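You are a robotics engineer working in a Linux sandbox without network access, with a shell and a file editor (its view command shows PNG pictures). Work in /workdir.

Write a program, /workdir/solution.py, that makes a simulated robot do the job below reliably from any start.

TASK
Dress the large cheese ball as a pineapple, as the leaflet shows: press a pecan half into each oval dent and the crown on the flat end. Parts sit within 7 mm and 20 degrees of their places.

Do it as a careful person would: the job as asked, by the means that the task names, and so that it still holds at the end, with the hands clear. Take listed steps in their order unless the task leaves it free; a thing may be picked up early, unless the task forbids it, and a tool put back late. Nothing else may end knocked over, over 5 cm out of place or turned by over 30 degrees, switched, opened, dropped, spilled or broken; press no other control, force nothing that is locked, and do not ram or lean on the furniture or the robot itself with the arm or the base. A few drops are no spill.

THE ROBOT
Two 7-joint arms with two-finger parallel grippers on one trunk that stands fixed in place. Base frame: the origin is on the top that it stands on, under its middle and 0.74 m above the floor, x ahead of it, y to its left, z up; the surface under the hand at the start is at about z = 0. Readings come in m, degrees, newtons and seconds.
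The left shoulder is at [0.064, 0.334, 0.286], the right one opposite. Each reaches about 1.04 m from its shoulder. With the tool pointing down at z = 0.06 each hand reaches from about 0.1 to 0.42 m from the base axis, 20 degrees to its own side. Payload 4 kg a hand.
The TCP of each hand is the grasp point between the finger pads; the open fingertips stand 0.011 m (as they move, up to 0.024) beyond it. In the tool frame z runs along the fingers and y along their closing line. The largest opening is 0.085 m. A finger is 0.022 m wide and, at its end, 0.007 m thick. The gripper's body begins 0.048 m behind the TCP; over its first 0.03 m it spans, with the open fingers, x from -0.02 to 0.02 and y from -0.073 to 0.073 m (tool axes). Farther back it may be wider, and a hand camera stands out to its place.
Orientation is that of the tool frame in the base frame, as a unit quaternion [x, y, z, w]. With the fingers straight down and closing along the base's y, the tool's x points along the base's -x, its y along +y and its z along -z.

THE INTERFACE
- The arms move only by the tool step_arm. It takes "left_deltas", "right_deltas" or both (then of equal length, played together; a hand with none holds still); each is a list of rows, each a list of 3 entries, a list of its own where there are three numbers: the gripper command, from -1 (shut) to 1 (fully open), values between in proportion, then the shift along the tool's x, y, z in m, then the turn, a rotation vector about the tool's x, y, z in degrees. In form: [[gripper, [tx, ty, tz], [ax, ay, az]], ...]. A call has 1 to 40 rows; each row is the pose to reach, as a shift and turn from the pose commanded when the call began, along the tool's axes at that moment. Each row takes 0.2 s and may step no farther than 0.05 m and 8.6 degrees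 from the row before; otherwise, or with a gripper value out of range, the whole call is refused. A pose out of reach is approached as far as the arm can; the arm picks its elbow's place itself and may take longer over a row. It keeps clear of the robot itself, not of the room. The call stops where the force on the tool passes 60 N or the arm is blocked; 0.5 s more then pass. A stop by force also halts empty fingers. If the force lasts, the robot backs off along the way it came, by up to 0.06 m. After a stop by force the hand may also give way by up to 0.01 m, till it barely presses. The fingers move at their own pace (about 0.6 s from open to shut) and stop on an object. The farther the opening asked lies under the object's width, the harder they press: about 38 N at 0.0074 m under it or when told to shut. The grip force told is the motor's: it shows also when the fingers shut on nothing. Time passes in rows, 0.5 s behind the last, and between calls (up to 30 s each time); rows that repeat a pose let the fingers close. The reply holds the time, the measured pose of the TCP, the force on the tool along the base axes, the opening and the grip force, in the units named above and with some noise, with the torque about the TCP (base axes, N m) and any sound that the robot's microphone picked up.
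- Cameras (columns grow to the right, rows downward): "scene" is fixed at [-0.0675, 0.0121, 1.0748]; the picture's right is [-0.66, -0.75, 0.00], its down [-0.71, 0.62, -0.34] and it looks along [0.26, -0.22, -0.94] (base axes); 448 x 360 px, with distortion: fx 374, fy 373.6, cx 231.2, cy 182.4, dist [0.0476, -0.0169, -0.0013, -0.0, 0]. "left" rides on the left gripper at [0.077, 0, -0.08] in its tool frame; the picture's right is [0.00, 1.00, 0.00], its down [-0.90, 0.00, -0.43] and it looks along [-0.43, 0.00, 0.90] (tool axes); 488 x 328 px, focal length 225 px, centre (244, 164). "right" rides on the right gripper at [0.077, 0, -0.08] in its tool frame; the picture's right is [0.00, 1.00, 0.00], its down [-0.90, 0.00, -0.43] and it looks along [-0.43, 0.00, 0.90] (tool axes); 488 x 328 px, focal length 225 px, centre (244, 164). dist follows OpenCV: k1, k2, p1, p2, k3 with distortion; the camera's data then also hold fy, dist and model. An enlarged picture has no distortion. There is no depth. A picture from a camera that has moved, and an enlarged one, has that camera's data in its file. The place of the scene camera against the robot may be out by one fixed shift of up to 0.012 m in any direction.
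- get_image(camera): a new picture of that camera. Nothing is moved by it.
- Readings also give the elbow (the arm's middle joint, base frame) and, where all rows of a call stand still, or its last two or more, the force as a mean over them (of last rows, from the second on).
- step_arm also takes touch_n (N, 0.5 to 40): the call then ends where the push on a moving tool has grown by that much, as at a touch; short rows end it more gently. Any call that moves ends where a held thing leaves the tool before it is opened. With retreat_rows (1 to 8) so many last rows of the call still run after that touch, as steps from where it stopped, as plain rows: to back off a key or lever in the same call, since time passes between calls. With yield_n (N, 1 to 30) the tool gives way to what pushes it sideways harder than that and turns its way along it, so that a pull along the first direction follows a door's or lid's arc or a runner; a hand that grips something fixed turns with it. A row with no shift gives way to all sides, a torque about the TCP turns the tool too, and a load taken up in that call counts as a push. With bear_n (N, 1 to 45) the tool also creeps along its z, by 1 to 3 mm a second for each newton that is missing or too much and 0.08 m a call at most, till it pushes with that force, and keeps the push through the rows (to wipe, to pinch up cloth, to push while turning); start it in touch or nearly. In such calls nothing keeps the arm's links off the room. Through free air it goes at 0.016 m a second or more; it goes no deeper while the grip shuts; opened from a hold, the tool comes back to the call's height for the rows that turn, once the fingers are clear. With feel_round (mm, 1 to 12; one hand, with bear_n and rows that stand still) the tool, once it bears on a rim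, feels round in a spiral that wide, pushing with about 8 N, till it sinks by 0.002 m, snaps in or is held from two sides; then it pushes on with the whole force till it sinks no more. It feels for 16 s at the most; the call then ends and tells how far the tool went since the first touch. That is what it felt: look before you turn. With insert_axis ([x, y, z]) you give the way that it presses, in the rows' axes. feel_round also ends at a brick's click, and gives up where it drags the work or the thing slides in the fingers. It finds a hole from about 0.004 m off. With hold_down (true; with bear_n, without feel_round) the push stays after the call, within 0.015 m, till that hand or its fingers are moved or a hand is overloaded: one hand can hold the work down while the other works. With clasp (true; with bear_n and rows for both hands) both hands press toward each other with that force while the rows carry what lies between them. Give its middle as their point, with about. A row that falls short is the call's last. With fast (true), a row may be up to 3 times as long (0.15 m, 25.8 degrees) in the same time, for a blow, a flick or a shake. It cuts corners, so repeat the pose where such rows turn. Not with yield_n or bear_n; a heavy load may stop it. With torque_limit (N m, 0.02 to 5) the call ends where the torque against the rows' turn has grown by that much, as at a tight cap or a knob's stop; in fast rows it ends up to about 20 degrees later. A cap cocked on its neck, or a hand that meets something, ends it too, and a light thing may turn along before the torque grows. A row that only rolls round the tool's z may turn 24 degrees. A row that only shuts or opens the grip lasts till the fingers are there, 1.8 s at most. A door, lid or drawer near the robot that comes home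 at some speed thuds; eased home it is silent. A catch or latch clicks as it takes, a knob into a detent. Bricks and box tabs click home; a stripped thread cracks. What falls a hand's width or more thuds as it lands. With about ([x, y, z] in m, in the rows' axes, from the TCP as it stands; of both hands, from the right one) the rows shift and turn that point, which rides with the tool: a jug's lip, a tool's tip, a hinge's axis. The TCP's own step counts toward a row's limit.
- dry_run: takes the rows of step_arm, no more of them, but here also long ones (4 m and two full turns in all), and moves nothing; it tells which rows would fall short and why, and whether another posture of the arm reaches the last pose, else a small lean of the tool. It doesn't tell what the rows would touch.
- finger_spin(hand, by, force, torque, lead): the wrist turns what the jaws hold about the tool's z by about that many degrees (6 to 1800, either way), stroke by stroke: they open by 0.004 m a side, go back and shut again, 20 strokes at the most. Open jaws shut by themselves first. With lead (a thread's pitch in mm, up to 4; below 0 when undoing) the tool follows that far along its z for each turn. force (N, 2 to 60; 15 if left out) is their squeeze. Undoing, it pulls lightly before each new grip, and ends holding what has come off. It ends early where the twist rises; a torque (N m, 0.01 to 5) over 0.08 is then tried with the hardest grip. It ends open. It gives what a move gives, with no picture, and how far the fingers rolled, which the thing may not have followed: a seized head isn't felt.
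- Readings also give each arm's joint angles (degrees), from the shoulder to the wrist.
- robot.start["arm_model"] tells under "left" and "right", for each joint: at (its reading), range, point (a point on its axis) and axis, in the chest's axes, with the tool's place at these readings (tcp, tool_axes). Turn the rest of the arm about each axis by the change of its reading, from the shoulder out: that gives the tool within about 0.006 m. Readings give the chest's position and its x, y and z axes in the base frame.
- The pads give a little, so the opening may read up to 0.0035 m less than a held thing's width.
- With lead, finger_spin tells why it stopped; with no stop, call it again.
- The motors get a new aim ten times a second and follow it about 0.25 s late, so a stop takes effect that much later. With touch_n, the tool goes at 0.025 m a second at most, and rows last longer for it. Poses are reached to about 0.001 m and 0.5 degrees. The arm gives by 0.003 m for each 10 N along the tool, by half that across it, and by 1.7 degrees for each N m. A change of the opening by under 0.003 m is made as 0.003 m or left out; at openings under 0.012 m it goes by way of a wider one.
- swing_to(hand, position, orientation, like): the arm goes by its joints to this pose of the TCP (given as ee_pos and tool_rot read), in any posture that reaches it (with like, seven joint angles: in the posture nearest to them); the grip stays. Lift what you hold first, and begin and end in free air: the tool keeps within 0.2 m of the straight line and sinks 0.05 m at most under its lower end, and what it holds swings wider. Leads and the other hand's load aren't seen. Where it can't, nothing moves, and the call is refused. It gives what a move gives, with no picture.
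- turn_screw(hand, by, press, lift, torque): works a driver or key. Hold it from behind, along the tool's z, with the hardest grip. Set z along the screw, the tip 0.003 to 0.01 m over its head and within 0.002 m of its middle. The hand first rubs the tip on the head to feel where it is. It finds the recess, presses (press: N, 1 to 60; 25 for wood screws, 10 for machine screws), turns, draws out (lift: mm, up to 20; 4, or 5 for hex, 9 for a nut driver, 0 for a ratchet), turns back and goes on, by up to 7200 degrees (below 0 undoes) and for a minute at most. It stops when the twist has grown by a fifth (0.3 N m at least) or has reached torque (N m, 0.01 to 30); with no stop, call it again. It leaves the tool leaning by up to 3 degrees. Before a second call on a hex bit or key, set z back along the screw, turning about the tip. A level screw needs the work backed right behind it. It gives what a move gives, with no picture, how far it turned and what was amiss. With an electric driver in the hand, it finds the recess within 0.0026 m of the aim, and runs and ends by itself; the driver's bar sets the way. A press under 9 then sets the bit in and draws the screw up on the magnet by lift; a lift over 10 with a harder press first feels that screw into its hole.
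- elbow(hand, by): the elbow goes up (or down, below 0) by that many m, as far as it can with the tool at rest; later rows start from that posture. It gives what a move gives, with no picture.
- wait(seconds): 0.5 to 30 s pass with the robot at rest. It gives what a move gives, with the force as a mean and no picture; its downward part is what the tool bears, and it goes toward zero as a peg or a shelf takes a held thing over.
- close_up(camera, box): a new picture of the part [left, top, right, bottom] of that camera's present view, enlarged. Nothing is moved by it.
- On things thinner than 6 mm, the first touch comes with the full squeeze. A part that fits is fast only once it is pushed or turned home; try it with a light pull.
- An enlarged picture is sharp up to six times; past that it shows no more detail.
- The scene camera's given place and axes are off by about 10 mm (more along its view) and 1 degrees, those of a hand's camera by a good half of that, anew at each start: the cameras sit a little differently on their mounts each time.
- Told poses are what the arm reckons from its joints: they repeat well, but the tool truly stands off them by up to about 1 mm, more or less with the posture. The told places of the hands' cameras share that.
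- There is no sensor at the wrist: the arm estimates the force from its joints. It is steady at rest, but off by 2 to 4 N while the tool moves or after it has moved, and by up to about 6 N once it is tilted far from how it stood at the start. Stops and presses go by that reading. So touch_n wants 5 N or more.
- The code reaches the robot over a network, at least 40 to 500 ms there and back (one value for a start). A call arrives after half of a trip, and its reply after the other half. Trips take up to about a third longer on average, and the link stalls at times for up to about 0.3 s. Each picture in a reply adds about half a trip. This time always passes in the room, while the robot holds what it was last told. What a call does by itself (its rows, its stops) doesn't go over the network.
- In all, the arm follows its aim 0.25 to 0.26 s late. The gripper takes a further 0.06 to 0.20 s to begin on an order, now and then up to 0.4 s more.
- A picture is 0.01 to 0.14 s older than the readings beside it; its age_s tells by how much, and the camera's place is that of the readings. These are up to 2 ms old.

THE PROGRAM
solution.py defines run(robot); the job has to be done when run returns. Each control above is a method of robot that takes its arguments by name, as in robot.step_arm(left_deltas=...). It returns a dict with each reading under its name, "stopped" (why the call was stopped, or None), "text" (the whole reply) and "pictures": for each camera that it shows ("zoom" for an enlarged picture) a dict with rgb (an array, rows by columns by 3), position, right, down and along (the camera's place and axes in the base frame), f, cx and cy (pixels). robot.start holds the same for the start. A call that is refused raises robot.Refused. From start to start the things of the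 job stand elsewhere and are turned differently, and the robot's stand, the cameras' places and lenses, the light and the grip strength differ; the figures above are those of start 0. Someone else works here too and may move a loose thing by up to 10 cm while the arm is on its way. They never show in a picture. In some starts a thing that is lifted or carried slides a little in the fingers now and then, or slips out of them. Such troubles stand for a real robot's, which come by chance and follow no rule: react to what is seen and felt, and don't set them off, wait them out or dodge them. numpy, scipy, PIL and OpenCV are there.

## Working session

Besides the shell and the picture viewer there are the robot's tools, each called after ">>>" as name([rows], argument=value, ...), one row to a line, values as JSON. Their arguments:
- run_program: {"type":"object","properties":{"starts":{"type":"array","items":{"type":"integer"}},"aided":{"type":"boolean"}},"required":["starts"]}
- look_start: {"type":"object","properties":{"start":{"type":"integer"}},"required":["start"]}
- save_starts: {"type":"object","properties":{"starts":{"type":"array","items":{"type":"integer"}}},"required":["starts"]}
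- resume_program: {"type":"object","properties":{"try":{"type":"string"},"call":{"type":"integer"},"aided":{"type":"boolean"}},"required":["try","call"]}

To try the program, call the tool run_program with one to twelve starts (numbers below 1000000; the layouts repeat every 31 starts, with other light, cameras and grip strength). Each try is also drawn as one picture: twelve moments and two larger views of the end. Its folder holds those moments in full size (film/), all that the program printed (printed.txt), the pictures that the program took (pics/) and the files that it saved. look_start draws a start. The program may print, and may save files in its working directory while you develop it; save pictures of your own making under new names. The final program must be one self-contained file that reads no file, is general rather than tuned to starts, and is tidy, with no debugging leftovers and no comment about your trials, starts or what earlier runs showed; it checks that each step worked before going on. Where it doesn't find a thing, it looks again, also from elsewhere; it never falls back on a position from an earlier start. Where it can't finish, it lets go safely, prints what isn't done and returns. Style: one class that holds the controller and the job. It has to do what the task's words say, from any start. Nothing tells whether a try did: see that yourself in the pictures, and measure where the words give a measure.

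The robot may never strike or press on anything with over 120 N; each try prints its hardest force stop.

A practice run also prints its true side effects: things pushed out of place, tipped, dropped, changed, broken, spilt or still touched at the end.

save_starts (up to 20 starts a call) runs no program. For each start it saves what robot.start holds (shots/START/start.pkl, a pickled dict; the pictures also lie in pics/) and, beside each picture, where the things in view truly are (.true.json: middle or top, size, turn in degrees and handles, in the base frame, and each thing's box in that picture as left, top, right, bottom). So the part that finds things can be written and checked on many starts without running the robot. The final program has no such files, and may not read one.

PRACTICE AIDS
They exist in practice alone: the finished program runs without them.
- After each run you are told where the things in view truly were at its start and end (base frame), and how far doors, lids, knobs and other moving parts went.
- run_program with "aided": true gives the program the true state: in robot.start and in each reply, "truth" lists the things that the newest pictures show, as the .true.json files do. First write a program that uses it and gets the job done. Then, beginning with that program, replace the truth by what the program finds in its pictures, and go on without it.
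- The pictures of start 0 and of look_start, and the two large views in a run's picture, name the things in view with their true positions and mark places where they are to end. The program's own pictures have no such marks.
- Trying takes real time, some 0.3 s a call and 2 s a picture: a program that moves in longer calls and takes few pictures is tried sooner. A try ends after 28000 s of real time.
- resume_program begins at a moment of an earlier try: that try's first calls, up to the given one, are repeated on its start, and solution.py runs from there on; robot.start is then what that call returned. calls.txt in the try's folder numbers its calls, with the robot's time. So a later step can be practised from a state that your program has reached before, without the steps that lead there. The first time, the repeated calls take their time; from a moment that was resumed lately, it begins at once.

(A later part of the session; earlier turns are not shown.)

```bash
cd /workdir; sed -n 165,232p src/10_motion.py; cat src/20_views.py src/28_table.py
```

```text
        for joint, inner, width, count, radius in ((5, 3, 0.018, 5, 0.044), (3, 1, 0.030, 7, 0.050)):
            centres.append(points[:, joint, None] + np.array([[width], [-width]]) * axes[:, joint, None])
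            share = np.arange(1, count + 1)[:, None] / (count + 1)
            centres.append(points[:, joint, None] + share * (points[:, inner] - points[:, joint])[:, None])
            radii += [radius] * (count + 2)
        return np.concatenate(centres, 1), np.array(radii)

    def to_leaflet(self, points):
        """A lower bound of the distance to the leaflet with its stand."""
        back, across, height = np.moveaxis((points - self.leaflet[0]) @ self.leaflet[1], -1, 0)
        face = height * np.sin(LEAFLET_LEAN) - back * np.cos(LEAFLET_LEAN)
        slope = height * np.cos(LEAFLET_LEAN) + back * np.sin(LEAFLET_LEAN)
        beyond = np.where(face > 0, slope - LEAFLET_LENGTH, height - LEAFLET_LENGTH * np.cos(LEAFLET_LEAN))
        gaps = np.stack([face, beyond, np.abs(across) - LEAFLET_WIDTH / 2])
        return np.linalg.norm(np.maximum(gaps, 0), axis=0) + np.minimum(gaps.max(0), 0)

    def to_platter_rim(self, points):
        """Roughly the distance in plan to the platter's outline, negative inside."""
        local = ((points - self.platter[0]) @ self.platter[1])[..., :2]
        scale = (np.abs(local / PLATTER_RADII) ** 2.4).sum(-1) ** (1 / 2.4) + 1e-9
        return np.linalg.norm(local, axis=-1) * (1 - 1 / scale)

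    def to_ball(self, points, swell=0.0):
        """Roughly the distance to the ball, made larger all round by swell."""
        radii = BALL_RADII + swell
        local = ((points - self.platter[0]) @ self.platter[1] - BALL_CENTRE) / radii
        scale = np.linalg.norm(local, axis=-1) + 1e-9
        return scale * (scale - 1) / (np.linalg.norm(local / radii, axis=-1) + 1e-9)

    def to_low_things(self, points):
        """Distance to the table with what may lie on it, to the platter, to the dressed ball and to the crown."""
        cell = np.clip(((points - GRID[0, 0])[..., :2] / CELL).astype(int), 0, np.array(self.bare.shape) - 1)
        table = points[..., 2] - BOARD_HEIGHT * (self.bare[cell[..., 0], cell[..., 1]] < 0.03)
        platter = np.maximum(self.to_platter_rim(points), points[..., 2] - 0.016)
        return np.min([table, platter, self.to_ball(points, 0.007), self.to_crown(points)], 0)

    def to_crown(self, points):
        if self.crown is None:
            return np.ones(points.shape[:-1])
        return self.to_segment(points, self.crown[0], self.backed(self.crown, 0.04)[0]) - 0.031

    def to_fixtures(self, points):
        """Distance to the leaflet, the walls and the mast."""
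        plan = ((points - self.leaflet[0]) @ self.leaflet[1])[..., :2]
        askew = 0.05 * np.abs(plan[..., 1]) * (plan[..., 0] > 0)
        found = [self.to_leaflet(points), np.minimum(plan - FREE_ROOM[0], FREE_ROOM[1] - plan).min(-1) - askew]
        found += [self.to_segment(points, a, b) - radius for a, b, radius in MAST]
        return np.min(found, 0)

    def to_column(self, hand, points):
        shoulder = self.chain[hand]["point"][1]
        foot = np.r_[self.chain[hand]["point"][0, :2], 0.0]
        return np.minimum(self.to_segment(points, foot, foot + 0.25 * UP) - 0.052,
                          np.linalg.norm(points - shoulder, axis=-1) - 0.072)

    def clearance(self, hand, q, opening, working=False, beside=None):
        """The least gap around the arm. Working fingers may come close to the work.

        beside is the posture of the other arm; without it only that arm's column counts.
        """
        centres, radii = self.body(hand, q, opening)
        work = self.to_low_things(centres)
        if working:
            work[:, :8] = 1.0
        gap = np.minimum(np.minimum(work, self.to_fixtures(centres)), self.to_column(OTHER[hand], centres))
        gap[:, :-7] = np.minimum(gap[:, :-7], self.to_column(hand, centres[:, :-7]))
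        folded = np.linalg.norm(centres[:, :21, None] - centres[:, None, -9:], axis=-1) - radii[-9:]
        gap[:, :21] = np.minimum(gap[:, :21], folded.min(-1))

    # ------------------------------------------------------------------ pictures

    def as_view(self, camera, picture):
        """A picture with its camera's data, its tints against the table's wood, and what each pixel shows."""
        log = np.log(cv2.GaussianBlur(picture["rgb"].astype(np.float32), (0, 0), 0.8) + 4)
        red, blue, light = log[..., 0] - log[..., 1], log[..., 2] - log[..., 1], log[..., 1]
        if camera not in self.wood:
            wooden = (red - blue > 0.42) & (red > 0.12) & (light > 3.3)
            self.wood[camera] = np.median(red[wooden]), np.median(blue[wooden])
        red, blue = red - self.wood[camera][0], blue - self.wood[camera][1]
        rules = {GREEN: (red < -0.34) & (blue < 0.17) | (red + 0.25 * blue < -0.21) & (blue < 0),
                 BLUE: (red < -0.33) & (blue > 0.25),
                 NUT: red > np.interp(blue, (-0.2, 0, 0.2), (0.19, 0.13, -0.03)), ELSE: light < 3.2,
                 WHITE: (red < -0.11) & (blue > 0.19), CHEESE: (red < -0.085) & (red > -0.26),
                 WOOD: (red > -0.085) & (np.abs(blue) < 0.2)}
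        kinds = np.select(list(rules.values()), list(rules), ELSE).astype(np.uint8)
        axes = Rotation.from_matrix(np.c_[picture["right"], picture["down"], picture["along"]]).as_matrix()
        return {"camera": camera, "position": np.array(picture["position"]), "axes": axes,
                "focal": np.array([picture["f"], picture.get("fy") or picture["f"]]),
                "centre": np.array([picture["cx"], picture["cy"]]) - 0.5, "lens": np.array(picture.get("dist", ())),
                "red": red, "blue": blue, "light": light, "kinds": kinds}

    def eye(self, view, error=None):
        """The pose of a view's camera, corrected for the error of its mount."""
        error = self.mount_error[view["camera"]] if error is None else error
        return view["position"] + view["axes"] @ error[:3], view["axes"] @ Rotation.from_rotvec(error[3:]).as_matrix()

    def project(self, view, points, error=None):
        position, axes = self.eye(view, error)
        local = (points - position) @ axes
        flat = np.clip(local[..., :2] / np.maximum(local[..., 2:], 1e-4), -2, 2)
        if view["lens"].any():
            squared = np.minimum((flat ** 2).sum(-1, keepdims=True), 2.0)
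            flat = flat * (1 + squared * (view["lens"][0] + squared * view["lens"][1]))
        return flat * view["focal"] + view["centre"]

    def rays(self, view, pixels):
        flat = ideal = (np.asarray(pixels, float) - view["centre"]) / view["focal"]
        for _ in range(4 if view["lens"].any() else 0):
            squared = (ideal ** 2).sum(-1, keepdims=True)
            ideal = flat / (1 + squared * (view["lens"][0] + squared * view["lens"][1]))
        return self.unit(np.concatenate([ideal, np.ones_like(ideal[..., :1])], -1) @ self.eye(view)[1].T)

    def on_level(self, view, pixels, height):
        """Where the rays through the pixels meet the level plane at this height."""
        position, rays = self.eye(view)[0], self.rays(view, pixels)
        return position + rays * (height - position[2]) / np.minimum(rays[..., 2:], -1e-3)

    def sample(self, view, image, points):
        """The image's values at the points' pixels; zero outside the picture."""
        pixels = np.rint(self.project(view, points)).astype(int)
        u, v = pixels[..., 0], pixels[..., 1]
        inside = (u >= 0) & (v >= 0) & (u < image.shape[1]) & (v < image.shape[0])
        values = image[np.where(inside, v, 0), np.where(inside, u, 0)]
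        values[~inside] = 0
        return values

    def photo(self, camera, point=None, radius=None):
        """A whole picture, or an enlarged one of what lies within radius of the point."""
        if point is None:
            return self.as_view(camera, self.robot.get_image(camera=camera)["pictures"][camera])
        first, (position, axes) = self.robot.start["pictures"][camera], self.pose(camera)
        frame = {"camera": camera, "position": position + axes @ CAMERA_AT, "axes": axes @ CAMERA_AXES,
                 "focal": first["f"], "centre": np.array([first["cx"], first["cy"]]), "lens": np.zeros(0)}
        size = np.array(first["rgb"].shape[1::-1], float)
        depth = max((point - frame["position"]) @ frame["axes"][:, 2], 0.05)
        half = size / size[1] * np.clip(first["f"] * radius / depth, size[1] / 12, size[1] / 2.2)
        middle = np.clip(self.project(frame, point), half, size - half)
        reply = self.robot.close_up(camera=camera, box=np.r_[middle - half, middle + half].tolist())
        return self.as_view(camera, reply["pictures"]["zoom"])

    def sight_gap(self, eye, points):
        """How closely the lines of sight from the eye to the points pass fixtures, ball and crown."""
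        line = points[..., None, :] + np.linspace(0.04, 1, 25)[:, None] * (eye - points)[..., None, :]
        crown = self.to_crown(line) + np.where(self.to_crown(points) < -0.01, 1, 0.008)[..., None]
        return np.min([self.to_fixtures(line), self.to_ball(line, -0.004), crown,
                       *(self.to_column(hand, line) for hand in HANDS)], 0).min(-1)

    def in_sight(self, view, points):
        """Which of the points a hand's present view shows from near enough, with nothing before them."""
        eye, other = self.eye(view)[0], OTHER[view["camera"]]
        centres, radii = self.body(other, self.joints(other), self.opening[other])
        passing = np.linalg.norm(np.cross(self.unit(points - eye)[:, None], centres[0] - eye), axis=-1)
        kinds = self.sample(view, view["kinds"], points)
        fingers = np.isin(kinds, (WHITE, CHEESE)) & (self.project(view, points)[:, 1] > view["centre"][1])
        return ((kinds > ELSE) & ~fingers & (np.linalg.norm(points - eye, axis=1) < 0.55)
                & (passing > radii).all(1) & (self.sight_gap(eye, points) > 0))

    def look_at(self, point, distance, hands, earlier=(), apart=35, turned=0, normal=UP, lean=40):
        """Aim a hand's camera at the point, from up to lean degrees off the normal; gives the hand, or None.

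        The line of sight lies apart degrees from those of the earlier tool axes, and the tool is turned from them.
        """
        base = self.upright(normal)
        aimed = DOWN @ self.turn("y", AIM_OFF_FINGERS)
        sight = self.turn("y", -AIM_OFF_FINGERS)[:, 2]
        options = []
        for tilt in np.linspace(0, lean, 3):
            for leaning in base @ np.array(self.leanings(tilt, 12)):
                eye = point + distance * leaning[:, 2]
                if self.sight_gap(eye, point) < 0.002:
                    continue
                for roll in range(0, 360, 30):
                    axes = leaning @ self.turn("z", roll) @ aimed
                    if all(self.angle(axes @ sight, other @ sight) >= apart
                           and self.twist(axes, other) >= turned for other in earlier):
                        for hand in hands:
                            effort = self.twist(axes, self.aim[hand][1]) + 60 * (hand != self.active)
                            options.append((effort + (0.5 if earlier else 2) * tilt, hand,
                                            (eye - axes @ CAMERA_AT, axes), 0.02 * tilt * (not earlier)))
        plans = []
        for _, hand, pose, penalty in sorted(options, key=lambda option: option[0]):
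            plan = self.plan(hand, [pose])
            if plan and plan["gap"] > 0.015:
                plans.append(dict(plan, cost=plan["cost"] + penalty + 1.5 * (hand != self.active)))
            if len(plans) == 12:
                break
        for plan in sorted(plans, key=lambda plan: plan["cost"])[:3]:
            try:
                self.go(plan)
                return plan["hand"]
            except Setback as setback:
                print(setback)
        return None

    # ------------------------------------------------------------------ keeping track of the table

    def on_table(self, points, margin=0.0):
        plan = ((points - self.leaflet[0]) @ self.leaflet[1])[..., :2]
        return ((plan > TABLE[0] + margin) & (plan < TABLE[1] - margin)).all(-1)

    def spot(self, view, kind, height, least, most):
        """Where the patches of this kind and size (in square mm) lie, about this high over the table or the ball."""
        (eye, axes), mask = self.eye(view), (view["kinds"] == kind).astype(np.uint8)
        count, labels = cv2.connectedComponents(mask)
        inwards = cv2.GaussianBlur(cv2.distanceTransform(mask, cv2.DIST_L2, 5), (0, 0), 1)
        found = []
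        for label in np.flatnonzero(np.bincount(labels.ravel(), mask.ravel(), count) >= 12):
            patch = labels == label
            thickness = inwards[patch].max()
            middle = np.argwhere(patch & (inwards > 0.75 * thickness)).mean(0)[::-1]
            line = np.linspace(eye, self.on_level(view, middle, height), 200)
            point = line[np.argmax(np.r_[self.to_ball(line[:-1], 0.006) < 0, True])]
            per_mm = self.scale(view, point)
            area = patch.sum() / per_mm ** 2 * (self.unit(point - eye) @ axes[:, 2])
            if (least < area < most and thickness > 3 * per_mm and self.on_table(point, -0.08)
                    and self.to_leaflet(line).min() > 0 and self.to_leaflet(point) > height / 3):
                found.append(point)
        return found

    def crown_shows(self, view):
        """The share of green where the middle of the crown's tuft should show."""
        core = self.crown[0] + self.oval(0.012, 12) @ view["axes"].T
        return (self.sample(view, view["kinds"], core) == GREEN).mean()

    def note_crown(self, view):
        for point in self.spot(view, GREEN, 0.045, 900, 6000):
            if self.crown is None or self.to_crown(point) > 0:
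                self.crown = np.r_[point[:2], 0.06], np.eye(3)

    def take_note(self, view):
        """Bring the map up to date from a hand's whole view; if the hand is empty, also the crown and the pecans."""
        kinds = self.sample(view, view["kinds"], GRID)
        seen = self.on_table(GRID, -0.08) & (kinds == WOOD if self.held else kinds > ELSE)
        seen[seen] = self.in_sight(view, GRID[seen])
        kinds[(kinds == CHEESE) & (self.to_platter_rim(GRID) > 0)] = WOOD  # wood with a sheen on it
        self.ground[seen] = kinds[seen]
        self.bare = CELL * distance_transform_edt(self.ground == WOOD)
        if self.held:
            return
        if self.crown and not self.crown_shows(view) and self.in_sight(view, self.crown[0][None])[0]:
            self.crown = None
        self.note_crown(view)
        eye = self.eye(view)[0]
        seated = [self.pecan_place(index)[0] for index in self.filled]
        found = [point for point in self.spot(view, NUT, 0.008, 130, 2000) if np.linalg.norm(point - eye) < 0.6
                 and all(np.linalg.norm(np.cross(self.unit(point - eye), pecan - eye)) > 0.012 for pecan in seated)]
        self.pecans = found + [old for old in self.pecans if not self.in_sight(view, old[None])[0]
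                               and all(np.linalg.norm(old - new) > 0.025 for new in found)]

    def forget_pecan(self, place):
        self.pecans = [pecan for pecan in self.pecans if np.linalg.norm(pecan - place) > 0.014]

    def map_ground(self, point, radius, kind):
        self.ground[np.linalg.norm((GRID - point)[..., :2], axis=-1) < radius] = kind
        self.bare = CELL * distance_transform_edt(self.ground == WOOD)

    def look_further(self, distance=0.36):
        """Look at the most likely part of the table that is not yet seen; tells whether there was one."""
        unseen = (self.ground == UNSEEN) & self.on_table(GRID, -0.02) & (self.to_ball(GRID + 0.012 * UP) > 0.01)
        unseen &= np.min([self.to_fixtures(GRID), *(self.to_column(hand, GRID) for hand in HANDS)], 0) > 0.01
        unseen &= np.linalg.norm(GRID - self.platter[0], axis=-1) < 0.75
        if not unseen.any() or not self.has_time():
            return False
        middle = self.platter[0] if self.dropped is None else self.dropped
        likely = unseen * np.exp(-np.linalg.norm(GRID - middle, axis=-1) / 0.2)
        point = GRID[np.unravel_index((gaussian_filter(likely, 6) * unseen).argmax(), unseen.shape)]
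        hand = self.look_at(point, distance, self.hands)
        if hand:
            self.take_note(self.photo(hand))
        self.ground[(self.ground == UNSEEN) & (np.linalg.norm(GRID - point, axis=-1) < 0.07)] = ELSE
        return True

    def tries_at(self, point):
        return sum(np.linalg.norm(point - place) < 0.018 for place in self.tried)

    def bare_spots(self, room):
        """Places well inside the table with this much bare wood all round, the nearest to the platter first."""
        spots = GRID[::4, ::4][self.bare[::4, ::4] >= room]
        open_room = np.min([self.to_fixtures(spots), *(self.to_column(hand, spots) for hand in HANDS)], 0)
        spots = spots[self.on_table(spots, 0.14) & (open_room > room + 0.03)]
        return sorted(spots, key=lambda spot: np.linalg.norm(spot - self.platter[0]) + 0.2 * self.tries_at(spot))
```

```bash
cd /workdir; cat src/30_pecans.py src/40_handling.py
```

```text
    # ------------------------------------------------------------------ measuring pecans and the crown

    def scale(self, view, point):
        """Pixels for each mm at this point."""
        return view["focal"][0] / max((point - self.eye(view)[0]) @ view["axes"][:, 2], 0.05) / 1000

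    @staticmethod
    def disc(radius):
        return cv2.getStructuringElement(cv2.MORPH_ELLIPSE, (2 * int(radius) + 1,) * 2)

    def smoothed(self, mask, gaps, spikes):
        """The mask without its holes, and with gaps and spikes of up to these radii (in pixels) taken off."""
        mask = binary_fill_holes(cv2.morphologyEx(mask.astype(np.uint8), cv2.MORPH_CLOSE, self.disc(gaps)))
        return cv2.morphologyEx(mask.astype(np.uint8), cv2.MORPH_OPEN, self.disc(spikes))

    @staticmethod
    def outlines(mask):
        return [outline[:, 0] for outline in cv2.findContours(mask, cv2.RETR_EXTERNAL, cv2.CHAIN_APPROX_NONE)[0]]

    def nut_mask(self, view, per_mm):
        """The nut-coloured patches, those of touching pecans cut apart at their waist."""
        mask = self.smoothed(view["kinds"] == NUT, 0.8 * per_mm, 2.5 * per_mm)
        for outline in self.outlines(mask):
            hull = cv2.convexHull(outline)
            if cv2.contourArea(hull) > 600 * per_mm ** 2:
                depth = np.array([cv2.pointPolygonTest(hull, point, True) for point in outline.astype(float)])
                first = depth.argmax()
                steps = np.abs(np.arange(len(outline)) - first)
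                far = np.minimum(steps, len(outline) - steps) > 40 * per_mm
                if far.any() and depth[first] > 2 * per_mm:
                    second = np.where(far, np.linalg.norm(outline - outline[first], axis=1), np.inf).argmin()
                    cv2.line(mask, outline[first].tolist(), outline[second].tolist(), 0, 2)
        return mask

    def sight(self, view, solid, near, within):
        """What an enlarged view tells of the pecan or the crown nearest to a point, or None.

        Gives the eye, the ray to its middle, the planes through the eye that touch its outline, whether it is grooved,
        and how far to which side of its middle a yellowish stem shows.
        """
        per_mm, size = self.scale(view, near), np.array(view["kinds"].shape[::-1])
        if solid is PECAN:
            mask, least, most = self.nut_mask(view, per_mm), 130, 750
        else:
            mask, least, most = self.smoothed(view["kinds"] == GREEN, per_mm, 5 * per_mm), 900, 4500
        outlines = [outline for outline in self.outlines(mask) if least < cv2.contourArea(outline) / per_mm ** 2 < most
                    and outline.min() > 0 and (outline < size - 1).all()]
        offsets = [np.linalg.norm(outline.mean(0) - self.project(view, near)) / per_mm / 1000 for outline in outlines]
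        if not outlines or min(offsets) > within:
            return None
        hull = cv2.convexHull(outlines[np.argmin(offsets)])[:, 0]
        outward = self.oval(1, 36)[:, :2]
        along = outward[:, ::-1] * [-1, 1]
        touch = outward * ((hull @ outward.T).max(0) + 0.3)[:, None] + along * (along @ hull.mean(0))[:, None]
        planes = self.unit(np.cross(self.rays(view, touch + 20 * along), self.rays(view, touch - 20 * along)))
        inside = cv2.fillConvexPoly(np.zeros(size[::-1], np.uint8), hull, 1)
        inner = cv2.erode(inside, np.ones((int(5 * per_mm),) * 2)) > 0
        light = cv2.GaussianBlur(view["light"], (0, 0), 0.4 * per_mm) * inside
        hollows = cv2.morphologyEx(light, cv2.MORPH_BLACKHAT, self.disc(2.5 * per_mm))
        middle = np.argwhere(inner)[:, ::-1].mean(0)
        yellow = np.argwhere(inner & (view["red"] > -0.32) & (view["blue"] < -0.2) & (light > 3.4))[:, ::-1]
        stem = view["axes"][:, :2] @ (yellow - middle).sum(0) / max(len(yellow), 150 * per_mm ** 2) / per_mm / 1000
        return {"eye": self.eye(view)[0], "ray": self.rays(view, middle), "planes": planes,
                "grooved": np.percentile(hollows[inner], 80) > 0.085, "stem": stem}

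    def fit_solid(self, solid, sightings, first, floor=None, flat=False):
        """The pose near the first at which the solid touches the planes of all sightings, and the misfit in mm.

        With a floor (a pose) the solid rests on its xy plane, and with flat it does so without leaning.
        """
        planes = np.array([sighting["planes"] for sighting in sightings])
        eyes = np.array([[sighting["eye"]] for sighting in sightings])

        def moved(x):
            return first[0] + x[:3] / 1000, first[1] @ Rotation.from_rotvec(x[3:] / 10).as_matrix()

        def misfit(x):
            position, axes = moved(x)
            gaps = ((position - eyes) * planes).sum(-1) + self.reach(solid, planes @ axes)
            gaps = (gaps - 0.8 * gaps.mean(1, keepdims=True)).ravel()  # an outline may be a little wide or narrow
            if floor is not None:
                normal = floor[1][:, 2]
                sunk = (position - floor[0]) @ normal - self.reach(solid, -normal @ axes)
                gaps = np.r_[gaps, [sunk] * 20, np.repeat(0.03 * flat * (normal @ axes)[:2], 20)]
            return np.r_[1000 * gaps, 0.02 * x]

        result = least_squares(misfit, np.zeros(6), loss="soft_l1", f_scale=0.5 if solid is PECAN else 2, max_nfev=30)
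        return moved(result.x), np.sqrt(np.mean(result.fun[:planes[..., 0].size] ** 2))

    def crossing(self, sightings):
        """The point nearest to all rays."""
        across = [np.eye(3) - np.outer(sighting["ray"], sighting["ray"]) for sighting in sightings]
        return np.linalg.solve(sum(across), sum(part @ sighting["eye"] for part, sighting in zip(across, sightings)))

    def lies_on_ball(self, point):
        return point[2] > 0.03 and self.to_ball(point) < 0.012

    def floors_under(self, point):
        """The poses of what a thing at this point may rest on: a dent, or else table, board or platter."""
        if self.lies_on_ball(point):
            return [dent for dent in map(self.on_ball, DENTS) if np.linalg.norm(dent[0] - point) < 0.018]
        if -0.019 < self.to_platter_rim(point) < 0.006:
            return []
        around = self.ground[np.linalg.norm((GRID - point)[..., :2], axis=-1) < 0.035]
        on_wood = (around == WOOD).sum() > 3 * np.isin(around, (WHITE, BLUE)).sum() + 5
        return [(level * UP, np.eye(3)) for level in ((0,) if on_wood else (0, BOARD_HEIGHT))]

    def fit_thing(self, solid, sightings):
        """The pose of a pecan or the crown from two or more sightings, whether it rests flat, and the misfit."""
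        if solid is PECAN:
            firsts = [(self.crossing(sightings), leaning @ self.turn("z", yaw) @ side) for side in (np.eye(3), FLIP)
                      for yaw in (0, 60, 120) for leaning in self.leanings(0) + self.leanings(45, 4)]
        else:
            firsts = [(self.crossing(sightings) + 0.015 * leaning[:, 2], leaning)
                      for leaning in self.leanings(0) + self.leanings(78)]

        def fit(first, floor=None, flat=False):
            pose, misfit = self.fit_solid(solid, sightings, first, floor, flat)
            facing = np.array([-sighting["ray"] @ pose[1][:, 2] for sighting in sightings])
            grooved = np.array([sighting["grooved"] for sighting in sightings])
            if solid is PECAN:
                wrong_side = np.where(grooved, facing < 0, facing > 0.5).sum()
            else:
                wrong_side = sum(sighting["stem"] @ pose[1][:, 2] > 0.005 for sighting in sightings)
            flat = flat and abs(pose[1][:, 2] @ floor[1][:, 2]) > 0.98
            odd = 0 if flat else 0.35 if floor else 0.55
            sunk = max(0, self.reach(solid, -UP @ pose[1]) - pose[0][2]) * (solid is PECAN)
            return {"solid": solid, "pose": pose, "flat": flat, "misfit": misfit, "sightings": sightings,
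                    "doubt": misfit / self.good_fit(solid) + 0.6 * wrong_side + odd + 200 * sunk}

        fits = [min(map(fit, firsts), key=lambda thing: thing["doubt"])]
        place, axes = fits[0]["pose"]
        for floor in self.floors_under(place):
            level = floor[1] @ self.turn("z", self.heading(axes[:, 0] @ floor[1]))
            fits.append(fit((place, level), floor, True))
            if solid is PECAN:
                fits += [fit((place, level @ FLIP), floor, True), fit((place, axes), floor)]
        return min(fits, key=lambda thing: thing["doubt"])

    @staticmethod
    def good_fit(solid):
        """The misfit in mm that is usual for a true pose."""
        return 0.5 if solid is PECAN else 2.5

    def inspect(self, solid, near):
        """Look at the pecan or the crown near this point from several sides; gives its fit with the views."""
        distance, radius, lean = (0.19, 0.036, 40) if solid is PECAN else (0.24, 0.075, 56)
        outward = self.platter[1] @ (((near - self.platter[0]) @ self.platter[1] - BALL_CENTRE) / BALL_RADII ** 2)
        normal = self.unit(UP + 0.6 * self.unit(outward) * (self.to_ball(near) < 0.03))
        sightings, views, earlier, thing = [], [], [], None
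        for _ in range(5):
            hand = self.look_at(near, distance, self.hands, earlier, normal=normal, lean=lean)
            if not hand:
                break
            earlier.append(self.aim[hand][1])
            if not sightings:
                views.append(self.photo(hand))
                self.take_note(views[-1])
                places = self.pecans if solid is PECAN else (self.crown or ())[:1]
                nearest = min(places, key=lambda place: np.linalg.norm(place - near), default=UP)
                if np.linalg.norm(nearest - near) > 0.04:
                    raise Setback("it is not where it was seen")
                near = nearest
            views.append(self.photo(hand, near, radius))
            sighting = self.sight(views[-1], solid, near, (0.4 if sightings else 0.6) * radius)
            if not sighting:
                continue
            sightings.append(sighting)
            near = sighting["eye"] + sighting["ray"] * (near[2] - sighting["eye"][2]) / sighting["ray"][2]
            if len(sightings) > 1:
                thing = self.fit_thing(solid, sightings)
                near = thing["pose"][0]
                if thing["doubt"] < 0.9 and thing["flat"] or len(sightings) == 3:
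                    break
        if thing is None or thing["misfit"] > 2.4 * self.good_fit(solid):
            raise Setback("its shape is not seen clearly")
        return dict(thing, views=views)

    # ------------------------------------------------------------------ taking and putting down

    def pecan_grip(self, yaw, pitch=0, slide=0.0, gap=0.006, side=np.eye(3), lift=0.0):
        """A grip on a pecan: the fingers turned by yaw from across it, leaning by pitch, slid sideways and lifted.

        Gives the tool's pose in the pecan's frame, and over the spot on which the pecan is put down again.
        """
        width = 2 * self.reach(PECAN, self.turn("z", yaw)[:, 1])
        axes, lower = self.turn("y", pitch) @ DOWN, np.copysign(1, pitch)
        corner = [lower * np.interp(abs(pitch), (0, 15, 30, 45, 65), (11, 4.5, 1.5, 0, -2)) / 1000 + slide, 0,
                  (0.0016 if pitch else TIP_LIFT) + lift - 0.0045]
        tcp = corner + lower * 0.011 * axes[:, 0] - self.tip_reach(width) * axes[:, 2]
        pose = self.placed((np.zeros(3), self.turn("z", yaw)), (tcp, axes))
        cost = (np.interp(abs((yaw + 90) % 180 - 90), (0, 20, 40, 90), (0, 1, 3, 1.5)) + abs(pitch) / 15
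                + 200 * abs(slide) + 300 * (0.006 - gap) + 400 * abs(lift))
        return {"pose": self.placed((np.zeros(3), side), pose), "rest": (pose[0] + 0.0055 * UP, pose[1]),
                "width": width, "squeeze": 0.0046, "gap": gap, "cost": cost}

    def plain_grips(self, leaning, gaps=(0.006,)):
        """The grips in which a pecan can be pressed into a dent, with the fingers turned about their ends by leaning."""
        ends, grips = (TIP_LIFT - 0.0045) * UP, []
        raised = ends + np.abs(leaning[2, :2]) @ [0.0055, 0.0045] * UP
        for yaw, gap in product((0, 180), gaps):
            grip = self.pecan_grip(0, gap=gap)
            tcp, axes = self.placed((raised, self.turn("z", yaw) @ leaning), (grip["pose"][0] - ends, grip["pose"][1]))
            grips.append(dict(grip, pose=(tcp, axes), rest=(tcp + 0.0055 * UP, axes), leaning=leaning))
        return grips

    def shifting_grips(self, side):
        """The grips by which a pecan can be brought to a better place."""
        leans = [(0, slide) for slide in (0, 0.0045, -0.0045, 0.009, -0.009)]
        leans += [(pitch, 0) for pitch in (15, -15, 30, -30, 45, -45)]
        return [self.pecan_grip(yaw + half_turn, pitch, slide, gap, side, lift)
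                for yaw in (0, 20, -20, 40, -40, 90) for half_turn in (0, 180) for pitch, slide in leans
                for gap in (0.006, 0.003) for lift in ((0, 0.0025) if side is FLIP else (0,))]

    def flipping_grips(self):
        """Taken from low on one side and let go from low on the other, a pecan tips over onto its base."""
        rest = np.array([-0.02, 0, 0.027]), self.turn("y", -50) @ DOWN
        return [dict(self.pecan_grip(yaw, 65, side=FLIP), rest=rest) for yaw in (0, 180)]

    def edge_grips(self, pose):
        """A pecan that stands on its edge is taken by its ends and let go leaning, so that it falls onto its base."""
        way, grips = np.sign(pose[1][2, 1]), []
        for yaw, slide, gap, lift in product((90, 270), (0, 0.007, -0.007), (0.006, 0.003), (-0.004, 0)):
            grip = self.pecan_grip(yaw, 0, slide, gap, self.turn("x", -90 * way), lift)
            leaning = (0.014 + abs(slide)) * UP, self.turn("x", 35 * way)
            grips.append(dict(grip, rest=self.placed(leaning, grip["pose"])))
        return grips

    def crown_grip(self, roll, slant, side):
        """The tool's pose in the crown's frame, with the fingertips just past the middle of the tuft."""
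        return self.backed((np.zeros(3), self.turn("zyz", [roll, slant, side]) @ DOWN), 0.007)

    def crown_grips(self, pose):
        """Grips on the crown's tuft, the fingers slanted to its axis and closing about level.

        Where the slant allows it, the crown is put down standing.
        """
        grips = []
        for slant, cost in SLANTS.items():
            resting = (0.059 * UP, np.eye(3)) if slant <= 60 else ((TUFT_RADIUS + 0.003) * UP, pose[1])
            for side in range(0, 360, 30 if pose[1][2, 2] > 0.9 else 10):
                for roll in (0, 180):
                    grip = self.crown_grip(roll, slant, side)
                    closing, pointing = (pose[1] @ grip[1])[2, 1:]
                    if abs(closing) < 0.1 and pointing < -0.45:
                        grips.append({"pose": grip, "rest": self.placed(resting, grip), "width": 2 * TUFT_RADIUS,
                                      "squeeze": 0.0028, "gap": 0.012, "cost": cost, "slant": slant, "roll": roll})
        return grips

    def finger_room(self, tool, width, gap):
        """Points all through the room that the ends of the fingers need to close on a thing of this width."""
        half = width / 2 + gap
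        local = np.stack(np.meshgrid(np.linspace(-0.011, 0.011, 5), np.outer([1, -1], [half, half + 0.007]),
                                     self.tip_reach(width) - np.array([0, 0.005, 0.012, 0.025])), -1)
        return (tool[0] + local.reshape(-1, 1, 3) @ tool[1].T + self.oval(min(0.4 * gap, 0.003), 6)).reshape(-1, 3)

    def over_platter(self, points):
        """Whether all points are clear of the table and of the platter with its raised rim."""
        return (points[:, 2] > np.interp(self.to_platter_rim(points), *PLATTER_PROFILE)).all()

    def fingers_fit(self, tool, grip, thing):
        """Whether the views show that all the room which the fingers need round the thing is empty."""
        place, points = thing["pose"][0], self.finger_room(tool, grip["width"], grip["gap"])
        margin = -0.004 if self.lies_on_ball(place) else 0.003
        closed = self.finger_room(tool, grip["width"], 0)
        if not self.over_platter(np.r_[points, closed]) or self.to_ball(points).min() < margin:
            return False
        if thing["solid"] is CROWN:
            return True
        empty, raised = points[:, 2] > place[2] + 0.018, points[:, 2] > BOARD_HEIGHT + 0.0008
        for view in thing["views"]:
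            kinds = self.sample(view, view["kinds"], points)
            empty |= np.isin(kinds, (WOOD, CHEESE)) | raised & ~np.isin(kinds, (UNSEEN, NUT))
        return empty.all() and self.to_crown(points).min() > -0.002

    def way_to(self, tool, solid=PECAN):
        """From hovering over a grip down into it."""
        size = 1 if solid is PECAN else 1.4
        return [(self.backed(tool, 0.035 * size)[0] + 0.03 * size * UP, tool[1]), self.backed(tool, 0.02 * size), tool]

    def taking_plan(self, thing, grips):
        """The best plan to take the thing by one of the grips; a grip may name its hand and what it costs later on."""
        plans = []
        for grip in sorted(grips, key=lambda grip: grip["cost"]):
            if plans and grip["cost"] > plans[0]["grip"]["cost"] + 1.1:
                break
            tool = self.placed(thing["pose"], grip["pose"])
            if "views" in thing and not self.fingers_fit(tool, grip, thing):
                continue
            for hand in [grip["hand"]] if "hand" in grip else self.hands:
                plan = self.plan(hand, self.way_to(tool, thing["solid"]), grip["width"] + 2 * grip["gap"])
                if plan:
                    cost = plan["cost"] + 2 * grip["cost"] + grip.get("later", 0) + 1.5 * (hand != self.active)
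                    plans.append(dict(plan, grip=grip, cost=cost))
        return self.cheapest(plans)

    def confirm(self, hand, thing):
        """Make sure from hovering that the thing still lies there; gives its pose, measured more closely."""
        place, axes = thing["pose"]
        if thing["solid"] is PECAN:
            sighting = self.sight(self.photo(hand, place, 0.028), PECAN, place, 0.014)
            if sighting and np.linalg.norm(np.cross(sighting["ray"], place - sighting["eye"])) < 0.003:
                closer, turned = self.fit_thing(PECAN, thing["sightings"] + [sighting])["pose"]
                turned = turned @ self.turn("z", 180 * (turned[:, 0] @ axes[:, 0] < 0))
                return (closer, turned) if self.twist(turned, axes) < 12 else (place, axes)
        view = self.photo(hand)
        if thing["solid"] is CROWN and self.crown_shows(view) > 0.7:
            return place, axes
        self.take_note(view)
        raise Setback("it is not under the hand")

    def take(self, plan, thing, for_ball=False):
        """Hover, make sure that the thing still lies there, close the fingers on it and lift it."""
        hand, grip, solid = plan["hand"], plan["grip"], thing["solid"]
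        self.set_opening(hand, grip["width"] + 2 * grip["gap"] - SPLAY)
        self.go(plan)
        pose = self.confirm(hand, thing)
        hover, above, tool = self.way_to(self.placed(pose, grip["pose"]), solid)
        self.glide(hand, above)
        if not self.feel_to(hand, tool):
            raise Setback("the fingers met something")
        self.grasp(hand, grip)
        self.held = {"hand": hand, "grip": grip, "solid": solid, "tries": 3 * for_ball}
        if solid is PECAN:
            self.forget_pecan(pose[0])
        else:
            self.crown = None
        self.glide(hand, above, hover, within=0.006)

    def holds(self, solid):
        """Whether the hand holds such a thing, ready for the ball; any other is put down."""
        if self.held and (self.held["solid"] is not solid or not self.held["tries"]):
            self.put_down()
        if self.held:
            self.held["tries"] -= 1
        return bool(self.held)

    def putting_plan(self, room, usable):
        """A plan to put the held thing down where there is this much room and the spot is usable, or None."""
        hand, grip = self.held["hand"], self.held["grip"]
        for place in self.bare_spots(room)[:60]:
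            plans = []
            for spot in [(place, self.turn("z", yaw)) for yaw in range(0, 360, 45)]:
                poses = self.way_to(self.placed(spot, grip["rest"]), self.held["solid"])
                plan = self.plan(hand, poses, grip["width"] + 0.012)
                if plan:
                    plans.append(dict(plan, spot=spot))
            for plan in sorted(plans, key=lambda plan: plan["cost"]):
                if usable(plan["spot"]):
                    return plan
        return None

    def put_down(self, usable=lambda spot: True):
        """Lay the held thing on a bare spot, one that is usable if there is any."""
        hand, grip, solid = self.held["hand"], self.held["grip"], self.held["solid"]
        plan = (self.putting_plan(0.065, usable) or self.putting_plan(0.04, usable)
                or self.putting_plan(0.03, lambda spot: True))
        if not plan:
            self.look_further()
            raise Setback("there is no bare spot within reach")
        (hover, above, tool), place = plan["poses"], plan["spot"][0]
        self.tried.append(place)
        self.go(plan)
        self.glide(hand, above)
        self.feel_to(hand, tool)
        self.tried.pop()
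        self.held = None
        self.map_ground(place, 0.015, ELSE)
        if solid is PECAN:
            self.pecans.append(place + 0.006 * UP)
        else:
            self.crown = place + 0.06 * UP, np.eye(3)
        self.set_opening(hand, grip["width"] + (0.006 if solid is PECAN else 0.02))
        self.withdraw(hand, above, hover)
```

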